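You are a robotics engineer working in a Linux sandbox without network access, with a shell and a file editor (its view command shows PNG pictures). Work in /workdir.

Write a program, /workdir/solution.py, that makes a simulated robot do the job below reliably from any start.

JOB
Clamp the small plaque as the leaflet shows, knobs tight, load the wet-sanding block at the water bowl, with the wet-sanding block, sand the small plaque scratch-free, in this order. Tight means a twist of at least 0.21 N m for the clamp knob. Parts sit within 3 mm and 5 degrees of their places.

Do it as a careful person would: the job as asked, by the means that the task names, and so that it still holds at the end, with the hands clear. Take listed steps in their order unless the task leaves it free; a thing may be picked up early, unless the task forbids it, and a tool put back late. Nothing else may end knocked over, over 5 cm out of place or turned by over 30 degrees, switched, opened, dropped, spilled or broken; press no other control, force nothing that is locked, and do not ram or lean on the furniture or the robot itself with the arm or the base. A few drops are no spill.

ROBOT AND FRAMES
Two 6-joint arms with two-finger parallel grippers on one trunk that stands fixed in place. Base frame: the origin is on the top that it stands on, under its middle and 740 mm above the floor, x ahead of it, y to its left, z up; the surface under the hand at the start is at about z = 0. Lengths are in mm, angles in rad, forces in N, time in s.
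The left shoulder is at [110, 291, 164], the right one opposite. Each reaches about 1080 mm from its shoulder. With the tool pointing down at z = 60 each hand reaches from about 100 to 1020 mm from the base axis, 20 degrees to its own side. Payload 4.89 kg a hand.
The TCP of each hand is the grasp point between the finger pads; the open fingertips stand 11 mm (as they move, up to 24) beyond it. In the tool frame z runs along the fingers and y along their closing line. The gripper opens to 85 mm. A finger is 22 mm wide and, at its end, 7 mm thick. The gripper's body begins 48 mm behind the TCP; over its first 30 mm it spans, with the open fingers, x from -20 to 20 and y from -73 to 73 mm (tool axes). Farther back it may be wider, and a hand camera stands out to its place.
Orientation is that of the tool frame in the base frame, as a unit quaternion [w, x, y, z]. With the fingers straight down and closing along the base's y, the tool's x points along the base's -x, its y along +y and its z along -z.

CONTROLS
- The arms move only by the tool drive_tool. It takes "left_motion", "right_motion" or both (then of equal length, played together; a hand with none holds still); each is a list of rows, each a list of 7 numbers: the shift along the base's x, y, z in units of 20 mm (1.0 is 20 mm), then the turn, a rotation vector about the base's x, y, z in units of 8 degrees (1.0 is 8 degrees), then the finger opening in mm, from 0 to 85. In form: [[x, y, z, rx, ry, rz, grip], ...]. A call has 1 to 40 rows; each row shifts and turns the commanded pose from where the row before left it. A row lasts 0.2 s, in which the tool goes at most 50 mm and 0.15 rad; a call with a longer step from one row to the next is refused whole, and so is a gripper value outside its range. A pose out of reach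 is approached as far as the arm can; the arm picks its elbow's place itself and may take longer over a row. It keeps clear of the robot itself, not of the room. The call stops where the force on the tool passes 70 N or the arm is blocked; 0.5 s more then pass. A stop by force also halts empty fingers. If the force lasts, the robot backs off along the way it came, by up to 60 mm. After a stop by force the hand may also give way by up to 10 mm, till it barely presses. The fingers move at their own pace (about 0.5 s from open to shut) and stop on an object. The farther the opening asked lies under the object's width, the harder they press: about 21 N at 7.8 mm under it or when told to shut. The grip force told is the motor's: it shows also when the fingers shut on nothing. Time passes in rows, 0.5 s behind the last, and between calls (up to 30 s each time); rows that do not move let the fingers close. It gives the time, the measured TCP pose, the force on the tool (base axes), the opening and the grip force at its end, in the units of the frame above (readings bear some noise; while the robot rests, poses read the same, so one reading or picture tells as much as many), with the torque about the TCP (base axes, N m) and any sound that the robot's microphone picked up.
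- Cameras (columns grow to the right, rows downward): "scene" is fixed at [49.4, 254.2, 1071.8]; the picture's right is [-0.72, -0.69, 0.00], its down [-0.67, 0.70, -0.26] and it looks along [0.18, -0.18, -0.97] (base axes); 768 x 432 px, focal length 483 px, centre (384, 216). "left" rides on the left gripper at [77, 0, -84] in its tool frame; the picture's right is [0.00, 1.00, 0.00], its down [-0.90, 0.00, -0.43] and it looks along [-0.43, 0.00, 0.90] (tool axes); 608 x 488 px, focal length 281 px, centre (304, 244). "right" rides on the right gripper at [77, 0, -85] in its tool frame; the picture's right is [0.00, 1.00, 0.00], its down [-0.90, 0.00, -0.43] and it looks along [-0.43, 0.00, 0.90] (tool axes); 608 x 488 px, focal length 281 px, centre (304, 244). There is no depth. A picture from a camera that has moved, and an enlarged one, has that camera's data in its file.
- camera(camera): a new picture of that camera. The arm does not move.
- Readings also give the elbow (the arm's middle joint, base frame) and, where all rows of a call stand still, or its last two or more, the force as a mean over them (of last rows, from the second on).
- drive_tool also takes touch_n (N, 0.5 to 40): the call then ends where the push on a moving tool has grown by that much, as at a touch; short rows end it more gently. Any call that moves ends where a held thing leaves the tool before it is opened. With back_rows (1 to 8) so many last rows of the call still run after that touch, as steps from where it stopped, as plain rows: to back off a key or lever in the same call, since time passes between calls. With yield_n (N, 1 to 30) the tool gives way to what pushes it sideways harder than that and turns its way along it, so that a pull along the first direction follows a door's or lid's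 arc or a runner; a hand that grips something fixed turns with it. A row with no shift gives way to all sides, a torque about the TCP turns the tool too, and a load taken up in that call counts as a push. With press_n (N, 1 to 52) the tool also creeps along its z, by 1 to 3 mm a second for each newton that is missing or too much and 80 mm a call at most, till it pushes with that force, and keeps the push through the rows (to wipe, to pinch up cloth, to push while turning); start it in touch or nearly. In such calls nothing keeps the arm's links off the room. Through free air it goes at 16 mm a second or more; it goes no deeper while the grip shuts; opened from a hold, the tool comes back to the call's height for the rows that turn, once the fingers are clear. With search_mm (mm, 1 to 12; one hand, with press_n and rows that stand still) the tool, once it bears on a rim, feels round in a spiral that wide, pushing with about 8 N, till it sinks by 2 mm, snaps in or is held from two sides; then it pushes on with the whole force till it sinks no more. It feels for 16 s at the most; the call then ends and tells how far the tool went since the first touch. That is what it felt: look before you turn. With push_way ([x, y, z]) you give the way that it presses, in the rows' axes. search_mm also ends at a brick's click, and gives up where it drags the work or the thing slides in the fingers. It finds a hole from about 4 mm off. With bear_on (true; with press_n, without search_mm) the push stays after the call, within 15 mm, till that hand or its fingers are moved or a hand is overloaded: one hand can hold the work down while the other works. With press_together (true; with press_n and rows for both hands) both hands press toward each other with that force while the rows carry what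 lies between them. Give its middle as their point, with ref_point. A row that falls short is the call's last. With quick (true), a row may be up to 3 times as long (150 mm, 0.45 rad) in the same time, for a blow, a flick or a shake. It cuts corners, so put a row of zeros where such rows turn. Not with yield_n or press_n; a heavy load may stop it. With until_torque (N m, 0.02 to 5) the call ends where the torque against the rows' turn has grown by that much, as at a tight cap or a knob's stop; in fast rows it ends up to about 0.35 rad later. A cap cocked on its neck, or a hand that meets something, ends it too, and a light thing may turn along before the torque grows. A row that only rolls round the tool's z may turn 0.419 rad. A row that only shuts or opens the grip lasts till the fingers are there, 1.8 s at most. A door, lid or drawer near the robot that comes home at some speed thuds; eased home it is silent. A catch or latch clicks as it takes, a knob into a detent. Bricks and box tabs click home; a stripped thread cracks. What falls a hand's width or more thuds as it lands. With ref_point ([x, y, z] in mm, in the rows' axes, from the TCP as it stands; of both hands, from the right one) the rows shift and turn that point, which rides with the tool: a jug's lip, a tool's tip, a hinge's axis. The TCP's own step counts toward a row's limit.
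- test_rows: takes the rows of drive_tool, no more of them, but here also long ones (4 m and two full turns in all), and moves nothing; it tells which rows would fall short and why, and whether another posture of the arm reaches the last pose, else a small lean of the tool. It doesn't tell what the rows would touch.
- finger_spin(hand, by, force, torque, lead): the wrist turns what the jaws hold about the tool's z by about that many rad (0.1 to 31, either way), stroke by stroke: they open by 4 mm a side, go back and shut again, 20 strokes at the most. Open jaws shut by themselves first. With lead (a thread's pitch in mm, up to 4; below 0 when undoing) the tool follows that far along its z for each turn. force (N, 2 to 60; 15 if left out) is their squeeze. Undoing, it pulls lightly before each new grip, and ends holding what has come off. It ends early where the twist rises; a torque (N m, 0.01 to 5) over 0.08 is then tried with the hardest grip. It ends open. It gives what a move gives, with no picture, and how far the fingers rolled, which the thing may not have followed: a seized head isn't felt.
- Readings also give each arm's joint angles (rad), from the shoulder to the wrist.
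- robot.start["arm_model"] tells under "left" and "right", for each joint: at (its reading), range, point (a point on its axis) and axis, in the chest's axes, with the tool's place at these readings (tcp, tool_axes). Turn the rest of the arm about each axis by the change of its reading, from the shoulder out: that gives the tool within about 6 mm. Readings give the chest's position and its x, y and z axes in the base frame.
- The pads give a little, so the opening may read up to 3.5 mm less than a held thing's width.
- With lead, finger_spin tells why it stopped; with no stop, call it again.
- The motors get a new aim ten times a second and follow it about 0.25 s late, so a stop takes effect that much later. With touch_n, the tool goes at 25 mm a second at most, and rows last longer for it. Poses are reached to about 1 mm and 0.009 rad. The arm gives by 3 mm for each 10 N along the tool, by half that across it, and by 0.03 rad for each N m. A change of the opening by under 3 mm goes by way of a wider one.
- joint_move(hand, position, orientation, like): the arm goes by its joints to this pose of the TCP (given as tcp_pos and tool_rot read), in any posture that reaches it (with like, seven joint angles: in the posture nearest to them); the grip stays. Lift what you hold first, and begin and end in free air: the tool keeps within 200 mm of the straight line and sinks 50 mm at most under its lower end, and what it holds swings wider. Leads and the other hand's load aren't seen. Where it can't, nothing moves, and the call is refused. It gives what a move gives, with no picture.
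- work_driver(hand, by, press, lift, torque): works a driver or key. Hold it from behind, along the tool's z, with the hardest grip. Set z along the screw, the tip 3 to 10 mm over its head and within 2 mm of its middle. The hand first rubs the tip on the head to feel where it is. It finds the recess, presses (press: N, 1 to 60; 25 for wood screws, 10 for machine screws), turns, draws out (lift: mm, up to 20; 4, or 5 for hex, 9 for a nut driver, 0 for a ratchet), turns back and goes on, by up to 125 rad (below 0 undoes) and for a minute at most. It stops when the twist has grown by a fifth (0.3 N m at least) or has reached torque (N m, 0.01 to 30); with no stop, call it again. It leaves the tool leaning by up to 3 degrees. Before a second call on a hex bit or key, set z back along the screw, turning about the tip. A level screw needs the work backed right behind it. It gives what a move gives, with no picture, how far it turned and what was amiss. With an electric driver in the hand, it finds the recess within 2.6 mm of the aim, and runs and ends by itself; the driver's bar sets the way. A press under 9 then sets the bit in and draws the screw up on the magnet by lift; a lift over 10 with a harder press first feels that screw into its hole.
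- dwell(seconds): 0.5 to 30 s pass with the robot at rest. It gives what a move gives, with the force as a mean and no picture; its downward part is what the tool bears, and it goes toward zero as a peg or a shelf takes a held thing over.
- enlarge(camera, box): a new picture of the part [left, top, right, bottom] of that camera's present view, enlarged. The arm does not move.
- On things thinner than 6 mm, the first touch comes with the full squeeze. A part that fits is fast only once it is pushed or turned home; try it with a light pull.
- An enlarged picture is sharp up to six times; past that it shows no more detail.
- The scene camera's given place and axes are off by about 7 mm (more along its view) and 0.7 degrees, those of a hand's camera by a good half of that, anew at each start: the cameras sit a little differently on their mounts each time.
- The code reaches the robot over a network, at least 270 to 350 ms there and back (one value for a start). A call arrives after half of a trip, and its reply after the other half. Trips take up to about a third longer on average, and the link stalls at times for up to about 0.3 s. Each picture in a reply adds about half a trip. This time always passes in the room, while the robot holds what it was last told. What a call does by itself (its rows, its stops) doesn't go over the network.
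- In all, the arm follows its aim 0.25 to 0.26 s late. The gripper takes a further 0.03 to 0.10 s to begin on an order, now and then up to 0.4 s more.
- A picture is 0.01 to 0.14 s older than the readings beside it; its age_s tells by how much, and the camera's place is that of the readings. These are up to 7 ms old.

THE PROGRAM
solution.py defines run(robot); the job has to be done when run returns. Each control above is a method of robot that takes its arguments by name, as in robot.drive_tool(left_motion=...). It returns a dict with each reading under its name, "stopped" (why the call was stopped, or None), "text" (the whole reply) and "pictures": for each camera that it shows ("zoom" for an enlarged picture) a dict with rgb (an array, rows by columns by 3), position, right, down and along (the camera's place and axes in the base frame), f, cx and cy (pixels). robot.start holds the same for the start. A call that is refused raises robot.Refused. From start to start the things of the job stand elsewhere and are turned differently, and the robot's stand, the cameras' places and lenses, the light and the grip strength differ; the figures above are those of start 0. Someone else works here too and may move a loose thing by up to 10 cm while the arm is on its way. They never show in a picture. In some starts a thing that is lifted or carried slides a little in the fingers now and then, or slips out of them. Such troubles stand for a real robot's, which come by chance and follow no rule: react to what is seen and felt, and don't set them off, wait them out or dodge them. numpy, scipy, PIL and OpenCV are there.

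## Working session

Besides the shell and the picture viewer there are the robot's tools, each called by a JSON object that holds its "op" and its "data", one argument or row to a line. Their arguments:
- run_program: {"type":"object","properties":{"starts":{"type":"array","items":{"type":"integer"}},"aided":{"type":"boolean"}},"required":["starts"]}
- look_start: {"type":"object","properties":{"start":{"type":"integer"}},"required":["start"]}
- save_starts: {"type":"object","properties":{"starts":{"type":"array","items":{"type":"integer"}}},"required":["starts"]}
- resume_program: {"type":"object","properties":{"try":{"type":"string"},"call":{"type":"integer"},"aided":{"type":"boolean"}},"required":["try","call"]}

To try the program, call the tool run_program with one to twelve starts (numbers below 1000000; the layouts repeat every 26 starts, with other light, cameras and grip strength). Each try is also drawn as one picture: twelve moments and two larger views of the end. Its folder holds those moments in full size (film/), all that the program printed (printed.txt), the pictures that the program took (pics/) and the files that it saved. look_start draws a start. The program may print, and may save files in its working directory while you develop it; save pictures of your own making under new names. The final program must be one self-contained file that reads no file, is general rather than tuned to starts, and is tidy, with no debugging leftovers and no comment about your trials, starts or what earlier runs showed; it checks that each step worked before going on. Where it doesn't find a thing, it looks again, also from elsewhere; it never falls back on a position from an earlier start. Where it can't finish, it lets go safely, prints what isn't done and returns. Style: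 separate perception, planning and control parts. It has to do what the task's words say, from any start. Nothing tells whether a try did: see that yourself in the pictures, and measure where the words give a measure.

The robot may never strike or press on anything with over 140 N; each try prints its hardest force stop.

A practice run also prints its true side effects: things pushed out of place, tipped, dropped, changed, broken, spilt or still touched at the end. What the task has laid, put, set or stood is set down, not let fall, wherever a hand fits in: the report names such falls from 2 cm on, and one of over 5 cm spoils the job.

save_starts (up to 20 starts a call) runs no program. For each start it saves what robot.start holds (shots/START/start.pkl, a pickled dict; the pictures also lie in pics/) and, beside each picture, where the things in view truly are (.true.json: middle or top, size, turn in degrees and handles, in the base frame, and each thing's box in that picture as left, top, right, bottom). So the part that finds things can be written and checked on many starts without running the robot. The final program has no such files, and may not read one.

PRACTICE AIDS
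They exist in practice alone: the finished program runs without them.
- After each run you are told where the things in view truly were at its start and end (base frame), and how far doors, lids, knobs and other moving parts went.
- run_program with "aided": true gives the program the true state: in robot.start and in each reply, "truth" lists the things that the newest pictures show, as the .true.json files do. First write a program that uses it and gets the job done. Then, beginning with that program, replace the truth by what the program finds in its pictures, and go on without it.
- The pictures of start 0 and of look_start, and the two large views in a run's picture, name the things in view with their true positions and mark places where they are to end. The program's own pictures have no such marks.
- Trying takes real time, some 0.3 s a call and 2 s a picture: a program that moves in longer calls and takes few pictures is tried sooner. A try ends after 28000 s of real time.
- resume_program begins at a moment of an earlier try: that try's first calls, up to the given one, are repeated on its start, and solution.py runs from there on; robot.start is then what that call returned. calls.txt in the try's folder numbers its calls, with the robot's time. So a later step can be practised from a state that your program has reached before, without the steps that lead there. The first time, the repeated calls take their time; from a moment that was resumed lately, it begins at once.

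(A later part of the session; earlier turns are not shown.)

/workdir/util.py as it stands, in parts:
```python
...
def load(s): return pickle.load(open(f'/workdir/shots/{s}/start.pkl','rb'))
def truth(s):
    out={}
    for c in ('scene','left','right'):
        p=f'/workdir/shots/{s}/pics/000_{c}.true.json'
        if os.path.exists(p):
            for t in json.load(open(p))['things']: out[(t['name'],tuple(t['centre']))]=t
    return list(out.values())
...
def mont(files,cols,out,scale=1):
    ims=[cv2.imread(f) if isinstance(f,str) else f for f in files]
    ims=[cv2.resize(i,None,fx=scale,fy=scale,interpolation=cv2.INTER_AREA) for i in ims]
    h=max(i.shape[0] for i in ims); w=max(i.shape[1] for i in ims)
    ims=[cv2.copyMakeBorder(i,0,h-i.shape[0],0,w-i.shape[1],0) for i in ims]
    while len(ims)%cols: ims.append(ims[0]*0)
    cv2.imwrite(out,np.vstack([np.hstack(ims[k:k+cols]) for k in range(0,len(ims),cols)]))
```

View /workdir/v/a.png

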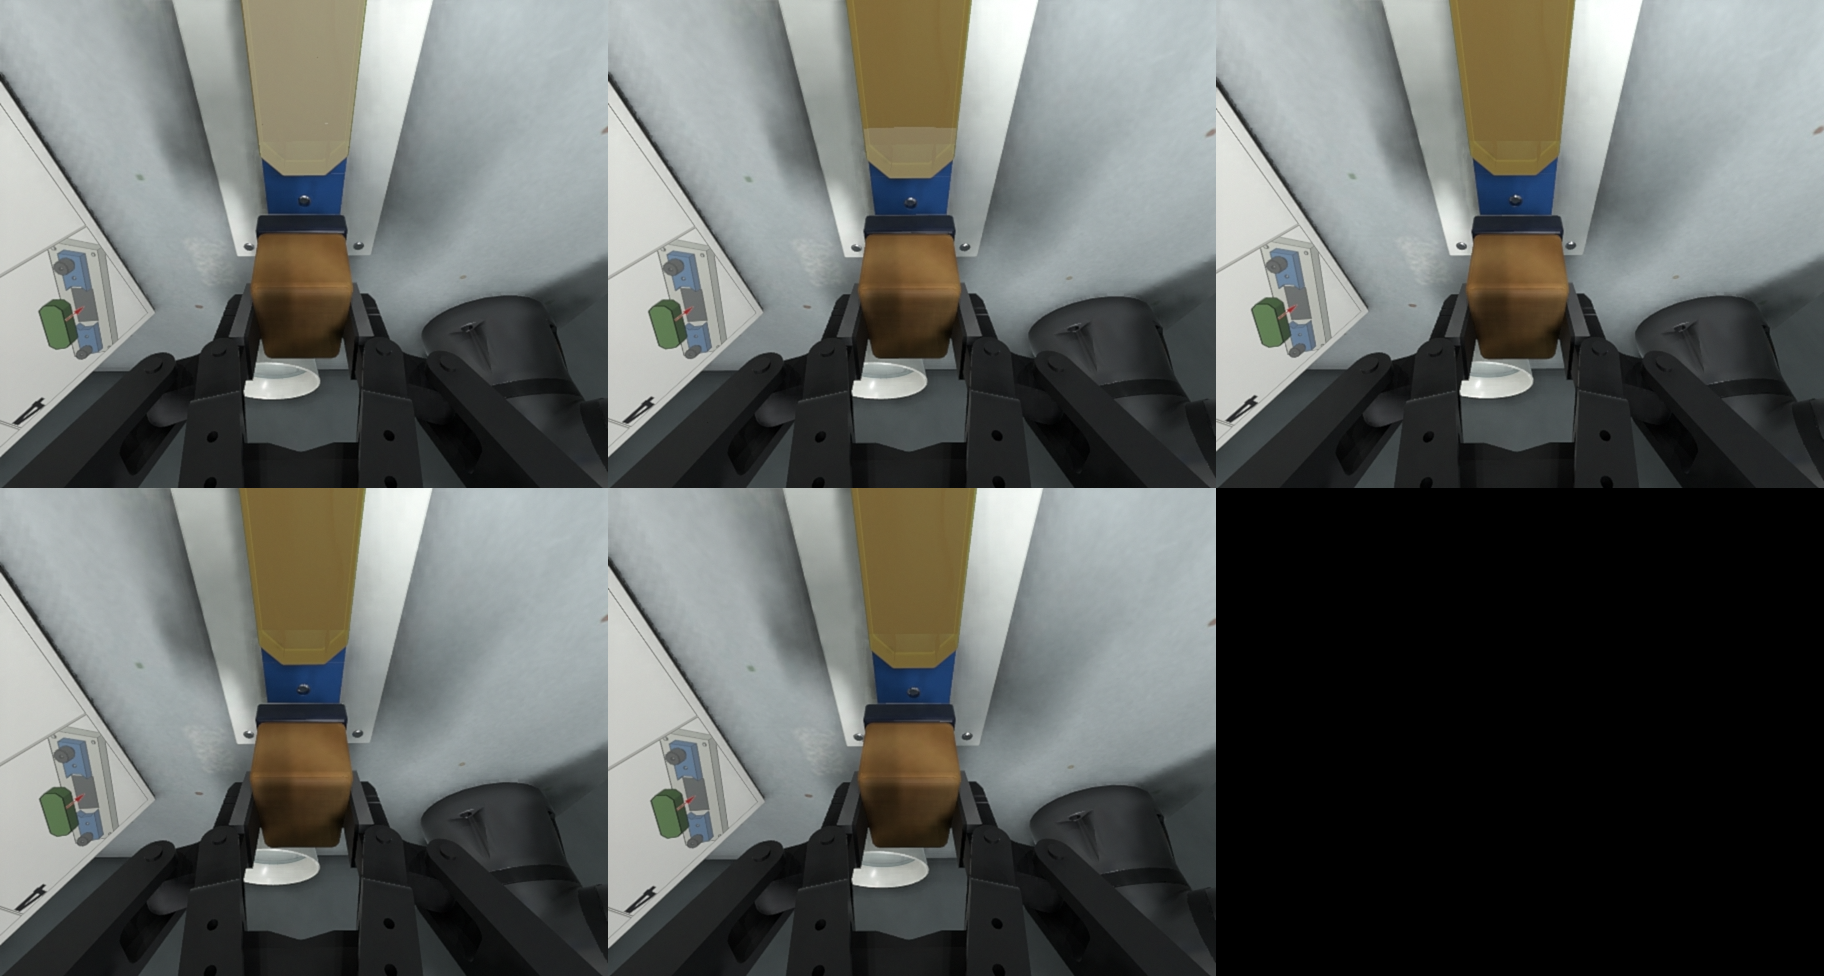

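View /workdir/runs/015_start0/film.png

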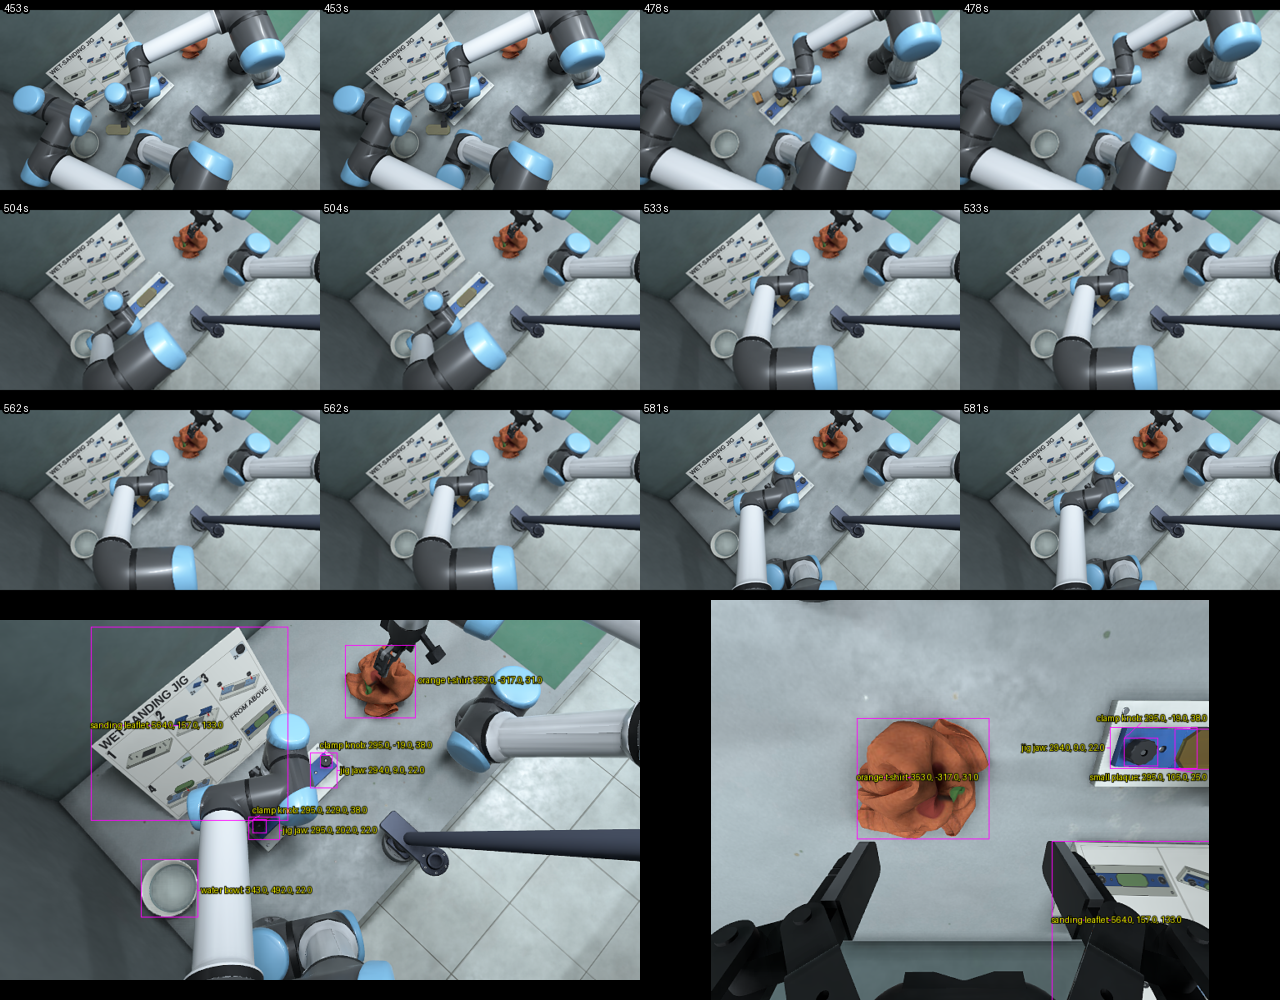

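```bash
cd /workdir; python -c "
from util import *
for s in range(26):
    d=load(s); T=truth(s)
    o={}
    for t in T: o.setdefault(t['name'],[]).append(t)
    def f(n): return ' '.join('(%d,%d,%s)'%(t['centre'][0],t['centre'][1],int(t.get('yaw',t.get('yaw_deg',0)) or 0)) for t in o.get(n,[]))
    print(s,'P',f('small plaque'),'J',f('jig jaw'),'K',f('clamp knob'),'B',f('wet-sanding block'),'W',f('water bowl'),'L',f('sanding leaflet'),'S',f('orange t-shirt'),[k for k in o if k not in('small plaque','jig jaw','clamp knob','wet-sanding block','water bowl','sanding leaflet','orange t-shirt')])
print(T[0])
d=load(0)
import pprint; pprint.pprint(d['arm_model'],width=200); print(d.keys())
"
```

```text
0 P (282,331,44) J (185,-153,68) (120,96,0) K (281,-119,140) (378,-134,137) B (406,215,159) W (343,492,-76) L (564,157,-91) S  []
1 P (282,322,177) J (143,-35,-47) (245,-113,-98) K (410,110,-168) (310,-119,1) B (408,307,93) W (275,489,-150) L (567,117,-97) S  []
2 P (105,203,107) J (64,-122,-179) (256,-113,-32) K (436,-57,-108) (357,-138,-31) B (420,205,-175) W (361,399,-77) L (576,101,-90) S (353,-317,0) []
3 P (370,310,1) J (129,-10,173) (214,-217,89) K (410,22,139) (416,-74,-124) B (429,133,-161) W (352,446,80) L (598,193,-86) S (353,-317,0) []
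4 P (300,300,-15) J (436,44,119) (128,61,31) K (321,-105,74) (415,-165,163) B (450,333,-42) W (290,453,59) L (613,118,-89) S  []
5 P (244,320,-148) J (108,-68,-177) (426,20,101) K (331,-96,-3) (358,-178,108) B (399,340,76) W (251,467,-85) L (603,78,-96) S (353,-317,0) []
6 P  J (121,62,-165) (278,-142,-102) K (453,-4,129) (444,-191,-115) B (462,265,-52) W (409,433,61) L (609,-4,-92) S (353,-317,0) []
7 P (322,542,1) J (147,82,-43) (161,196,5) K (413,286,67) (317,97,-178) B (295,650,93) W (142,655,-169) L (601,333,-82) S (353,-117,0) []
8 P (212,335,33) J (443,191,-166) (383,-49,0) K (417,23,-124) (439,-143,150) B (446,318,-75) W (240,491,-168) L (622,144,-88) S (353,-267,0) []
9 P (316,320,-177) J (138,-68,113) (303,-128,-105) K (425,-47,169) (378,-171,-111) B (434,191,104) W (311,459,13) L (602,201,-94) S  []
10 P (355,409,-2) J (164,208,86) (69,123,120) K (434,148,19) (359,-34,98) B (418,284,-156) W (253,550,88) L (606,175,-92) S (353,-217,0) []
11 P (280,655,-20) J (289,148,-13) (150,299,-21) K (439,207,121) (524,194,148) B (396,652,65) W (102,666,170) L  S (353,-17,0) []
12 P (202,337,-179) J (121,-146,-57) (322,-160,60) K (376,126,-76) (385,-1,37) B (328,321,114) W (236,479,-132) L (537,67,-90) S (303,-317,0) []
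13 P (311,537,-32) J (145,88,-8) (421,240,103) K (393,121,146) (507,126,17) B (415,407,163) W (111,667,121) L  S (353,-117,0) []
14 P (185,272,29) J (126,-43,-43) (167,80,76) K (419,21,-6) (470,-74,-1) B (426,123,69) W (350,459,-147) L (596,181,-83) S (353,-317,0) []
15 P (36,285,-178) J (71,-121,-152) (60,116,-150) K (340,-111,65) (289,-173,-41) B (302,199,20) W (312,461,54) L (507,33,-89) S  []
16 P (235,358,-173) J (123,64,-30) K (425,-26,-23) (418,-139,107) B (433,100,-61) W (333,495,-85) L (610,215,-85) S (354,-317,0) []
17 P (256,437,104) J (135,124,139) (121,-135,-29) K (412,9,-131) (446,-73,-110) B (361,319,-174) W (433,473,179) L (595,103,-87) S  []
18 P (110,234,58) J (135,53,136) (119,-69,-38) K (256,-86,14) (386,-133,-38) B (384,292,-8) W (359,430,-142) L (594,83,-93) S  []
19 P (127,230,13) J (178,-68,-110) (141,51,-61) K (420,3,13) (348,-129,86) B (417,118,25) W (365,445,-107) L (599,163,-84) S (353,-317,0) []
20 P (250,414,3) J (107,132,-45) (121,7,104) K (421,148,168) (401,9,1) B (407,222,91) W (456,537,-109) L (584,205,-90) S (353,-217,0) []
21 P (114,191,129) J (324,-139,-108) (115,-29,-57) K (406,-73,-58) (401,-200,38) B (259,325,-23) W (333,477,-42) L (604,122,-95) S (353,-317,0) []
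22 P (150,279,32) J (167,55,-139) (323,-145,-70) K (493,-82,-176) (448,-185,-72) B (400,284,-66) W (338,419,79) L (595,184,-87) S (353,-317,0) []
23 P (194,293,17) J (102,-41,-80) (227,-114,-59) K (412,101,2) (453,-179,163) B (409,210,-100) W (297,447,-17) L (594,109,-93) S (353,-317,0) []
24 P (317,605,167) J (125,218,-138) (333,142,6) K (383,319,172) (464,357,-64) B (473,680,-134) W (86,736,35) L  S (353,-17,0) []
25 P (318,568,-175) J (132,2,14) (154,267,-68) K (437,128,-126) (346,76,50) B (393,464,-66) W (128,614,7) L (586,274,-91) S (353,-117,0) []
{'name': 'small plaque', 'centre': [318.0, 568.0, 9.0], 'size': [124.0, 52.0, 18.0], 'yaw': -175.0, 'tilt': 0, 'foot_top_z': [0.0, 18.0]}
{'left': {'at': [-0.36739, -0.46042, 0.0, 2.10818, 1.64777, 1.5708, -0.36739],
          'axis': [[0.0, 0.0, -1.0], [-0.3592, 0.9333, 0.0], [0.0, 0.0, 0.0], [-0.3592, 0.9333, 0.0], [0.3592, -0.9333, 0.0], [0.9333, 0.3592, 0.0001], [-0.0001, 0.0, 1.0]],
          'point': [[60.0, 420.0, 0.0], [109.6, 291.2, 0.0], [109.6, 291.2, 0.0], [-113.8, 345.6, 380.8], [251.0, 486.0, 350.6], [296.6, 367.5, 350.6], [390.0, 403.4, 250.6]],
          'range': [[-2.96706, 2.96706], [-1.65806, 1.95477], [0.0, 0.0], [0.03491, 2.86234], [-1.15192, 4.76475], [-2.96706, 2.96706], [-3.05433, 3.05433]],
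          'slides': [False, False, False, False, False, False, False],
          'tcp': [390.0, 403.4, 108.6],
          'tool_axes': [[-1.0, 0.0, -0.0001], [0.0, 1.0, 0.0], [0.0001, 0.0, -1.0]]},
 'right': {'at': [0.51697, 0.38711, 0.0, 1.21475, 1.60169, 1.5708, 0.51732],
           'axis': [[0.0, 0.0, 1.0], [-0.4942, 0.8693, 0.0], [0.0, 0.0, 0.0], [-0.4942, 0.8693, 0.0], [0.4942, -0.8693, 0.0], [-0.8693, -0.4942, 0.0001], [-0.0001, 0.0, -1.0]],
           'point': [[60.0, -420.0, 0.0], [-8.2, -300.0, 0.0], [-8.2, -300.0, 0.0], [196.0, -334.6, 393.6], [536.6, -141.0, 381.4], [473.8, -30.6, 381.4], [560.8, 18.8, 281.4]],
           'range': [[-2.96706, 2.96706], [-1.65806, 1.95477], [0.0, 0.0], [0.03491, 2.86234], [-1.15192, 4.76475], [-2.96706, 2.96706], [-3.05433, 3.05433]],
           'slides': [False, False, False, False, False, False, False],
           'tcp': [560.7, 18.8, 139.4],
           'tool_axes': [[-1.0, 0.0003, 0.0001], [0.0003, 1.0, 0.0], [-0.0001, 0.0, -1.0]]}}
dict_keys(['stopped', 'text', 't', 'left_tcp_pos', 'left_tool_rot', 'left_wrist_force', 'left_moment', 'left_width', 'left_finger_force', 'left_joint angles', 'left_elbow', 'right_tcp_pos', 'right_tool_rot', 'right_wrist_force', 'right_moment', 'right_width', 'right_finger_force', 'right_joint angles', 'right_elbow', 'chest position', 'chest axes', 'pictures', 'arm_model'])
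```

```bash
cd /workdir; python -c "
from util import *
for s in range(26):
    d=load(s); print(s,d['left_tcp_pos'],d['left_tool_rot'],d['right_tcp_pos'],d['right_tool_rot'],d['pictures']['left']['f'],d['pictures']['right']['f'],d['pictures']['scene']['f'])
mont([f'shots/{s}/pics/000_left.png' for s in range(0,24)],6,'v/a.png',.5)
"
```

```text
0 [390.2, 403.5, 272.7] [0.0, 0.0, 1.0, 0.0] [560.6, 18.9, 303.4] [0.0, 0.0, 1.0, 0.0] 281.2 281.2 483.3
1 [288.7, 377.2, 359.5] [0.001, 0.0, 1.0, 0.001] [474.2, -20.9, 359.4] [0.0, 0.0, 1.0, 0.0] 281.2 281.2 593.5
2 [453.5, 330.6, 312.3] [0.0, 0.0, 1.0, 0.0] [467.7, -81.2, 349.6] [0.0, 0.0, 1.0, 0.0] 281.2 281.2 454.5
3 [440.6, 347.2, 318.9] [0.0, 0.0, 1.0, 0.0] [553.5, -89.4, 348.5] [0.0, 0.0, 1.0, 0.0] 281.2 281.2 387.0
4 [438.5, 350.3, 343.1] [0.0, 0.0, 1.0, 0.0] [387.5, 27.5, 336.8] [0.0, 0.0, 1.0, 0.0] 281.2 281.2 475.6
5 [391.2, 402.3, 319.3] [0.0, 0.0, 1.0, 0.0] [557.8, -61.3, 327.9] [0.0, 0.0, 1.0, 0.0] 281.2 281.2 429.4
6 [420.0, 372.0, 270.4] [0.0, 0.0, 1.0, 0.0] [466.4, -88.6, 347.6] [0.0, 0.0, 1.0, 0.0] 281.2 281.2 494.8
7 [142.5, 660.3, 296.0] [0.0, 0.0, 1.0, 0.0] [474.9, 7.2, 283.0] [0.0, 0.0, 1.0, 0.0] 281.2 281.2 581.6
8 [445.3, 469.9, 322.7] [0.0, 0.0, 1.0, 0.0] [387.8, -14.5, 363.4] [0.0, 0.0, 1.0, 0.0] 281.2 281.2 593.5
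9 [533.8, 332.5, 310.5] [0.0, 0.0, 1.0, 0.0] [559.9, -34.2, 333.9] [0.001, 0.0, 1.0, 0.0] 281.2 281.2 371.0
10 [408.9, 546.3, 306.9] [0.0, 0.0, 1.0, 0.0] [387.1, 35.2, 316.9] [0.0, 0.0, 1.0, 0.0] 281.2 281.2 479.2
11 [308.7, 779.7, 349.4] [0.002, 0.0, 1.0, 0.0] [388.4, 9.7, 357.2] [0.0, 0.0, 1.0, 0.0] 281.2 281.2 326.4
12 [411.2, 381.7, 286.2] [0.0, 0.0, 1.0, 0.0] [474.3, 14.9, 279.0] [0.0, 0.0, 1.0, 0.0] 281.2 281.2 349.0
13 [147.8, 663.6, 353.3] [0.0, 0.0, 1.0, 0.0] [473.5, 32.9, 312.7] [0.0, 0.0, 1.0, 0.0] 281.2 281.2 513.8
14 [410.3, 382.6, 277.7] [0.0, 0.0, 1.0, 0.0] [474.3, 15.6, 283.6] [0.0, 0.0, 1.0, 0.0] 281.2 281.2 383.8
15 [293.0, 373.7, 344.1] [0.001, 0.0, 1.0, 0.001] [474.4, -23.5, 363.6] [0.0, 0.0, 1.0, 0.0] 281.2 281.2 299.5
16 [414.6, 378.0, 359.5] [0.0, 0.0, 1.0, 0.0] [552.2, -96.6, 305.1] [0.001, 0.0, 1.0, 0.001] 281.2 281.2 358.8
17 [302.3, 366.0, 336.6] [0.0, 0.0, 1.0, 0.0] [474.8, -7.6, 340.0] [0.0, 0.0, 1.0, 0.0] 281.2 281.2 376.8
18 [410.1, 383.3, 310.9] [0.0, 0.0, 1.0, 0.0] [561.1, 14.7, 301.2] [0.0, 0.0, 1.0, 0.0] 281.2 281.2 438.7
19 [513.6, 385.8, 334.8] [0.0, 0.0, 1.0, 0.0] [552.1, -99.9, 326.7] [0.0, 0.0, 1.0, 0.0] 281.2 281.2 368.4
20 [443.1, 472.2, 270.9] [0.0, 0.0, 1.0, 0.0] [386.3, 43.3, 326.7] [0.0, 0.0, 1.0, 0.0] 281.2 281.2 593.5
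21 [467.3, 310.7, 366.6] [0.0, 0.0, 1.0, 0.0] [547.9, -120.8, 309.3] [0.0, 0.0, 1.0, 0.0] 281.2 281.2 431.0
22 [436.5, 403.1, 354.0] [0.0, 0.0, 1.0, 0.0] [555.4, -79.8, 351.6] [0.0, 0.0, 1.0, 0.0] 281.2 281.2 529.0
23 [451.9, 332.4, 297.5] [0.0, 0.0, 1.0, 0.0] [559.3, -46.9, 312.3] [0.0, 0.0, 1.0, 0.0] 281.2 281.2 402.5
24 [309.0, 777.9, 299.6] [0.001, 0.0, 1.0, 0.0] [388.2, 5.7, 377.7] [0.0, 0.0, 1.0, 0.0] 281.2 281.2 258.4
25 [141.9, 659.6, 342.8] [0.0, 0.0, 1.0, 0.0] [467.2, 84.8, 323.6] [0.0, 0.0, 1.0, 0.0] 281.2 281.2 593.5
```

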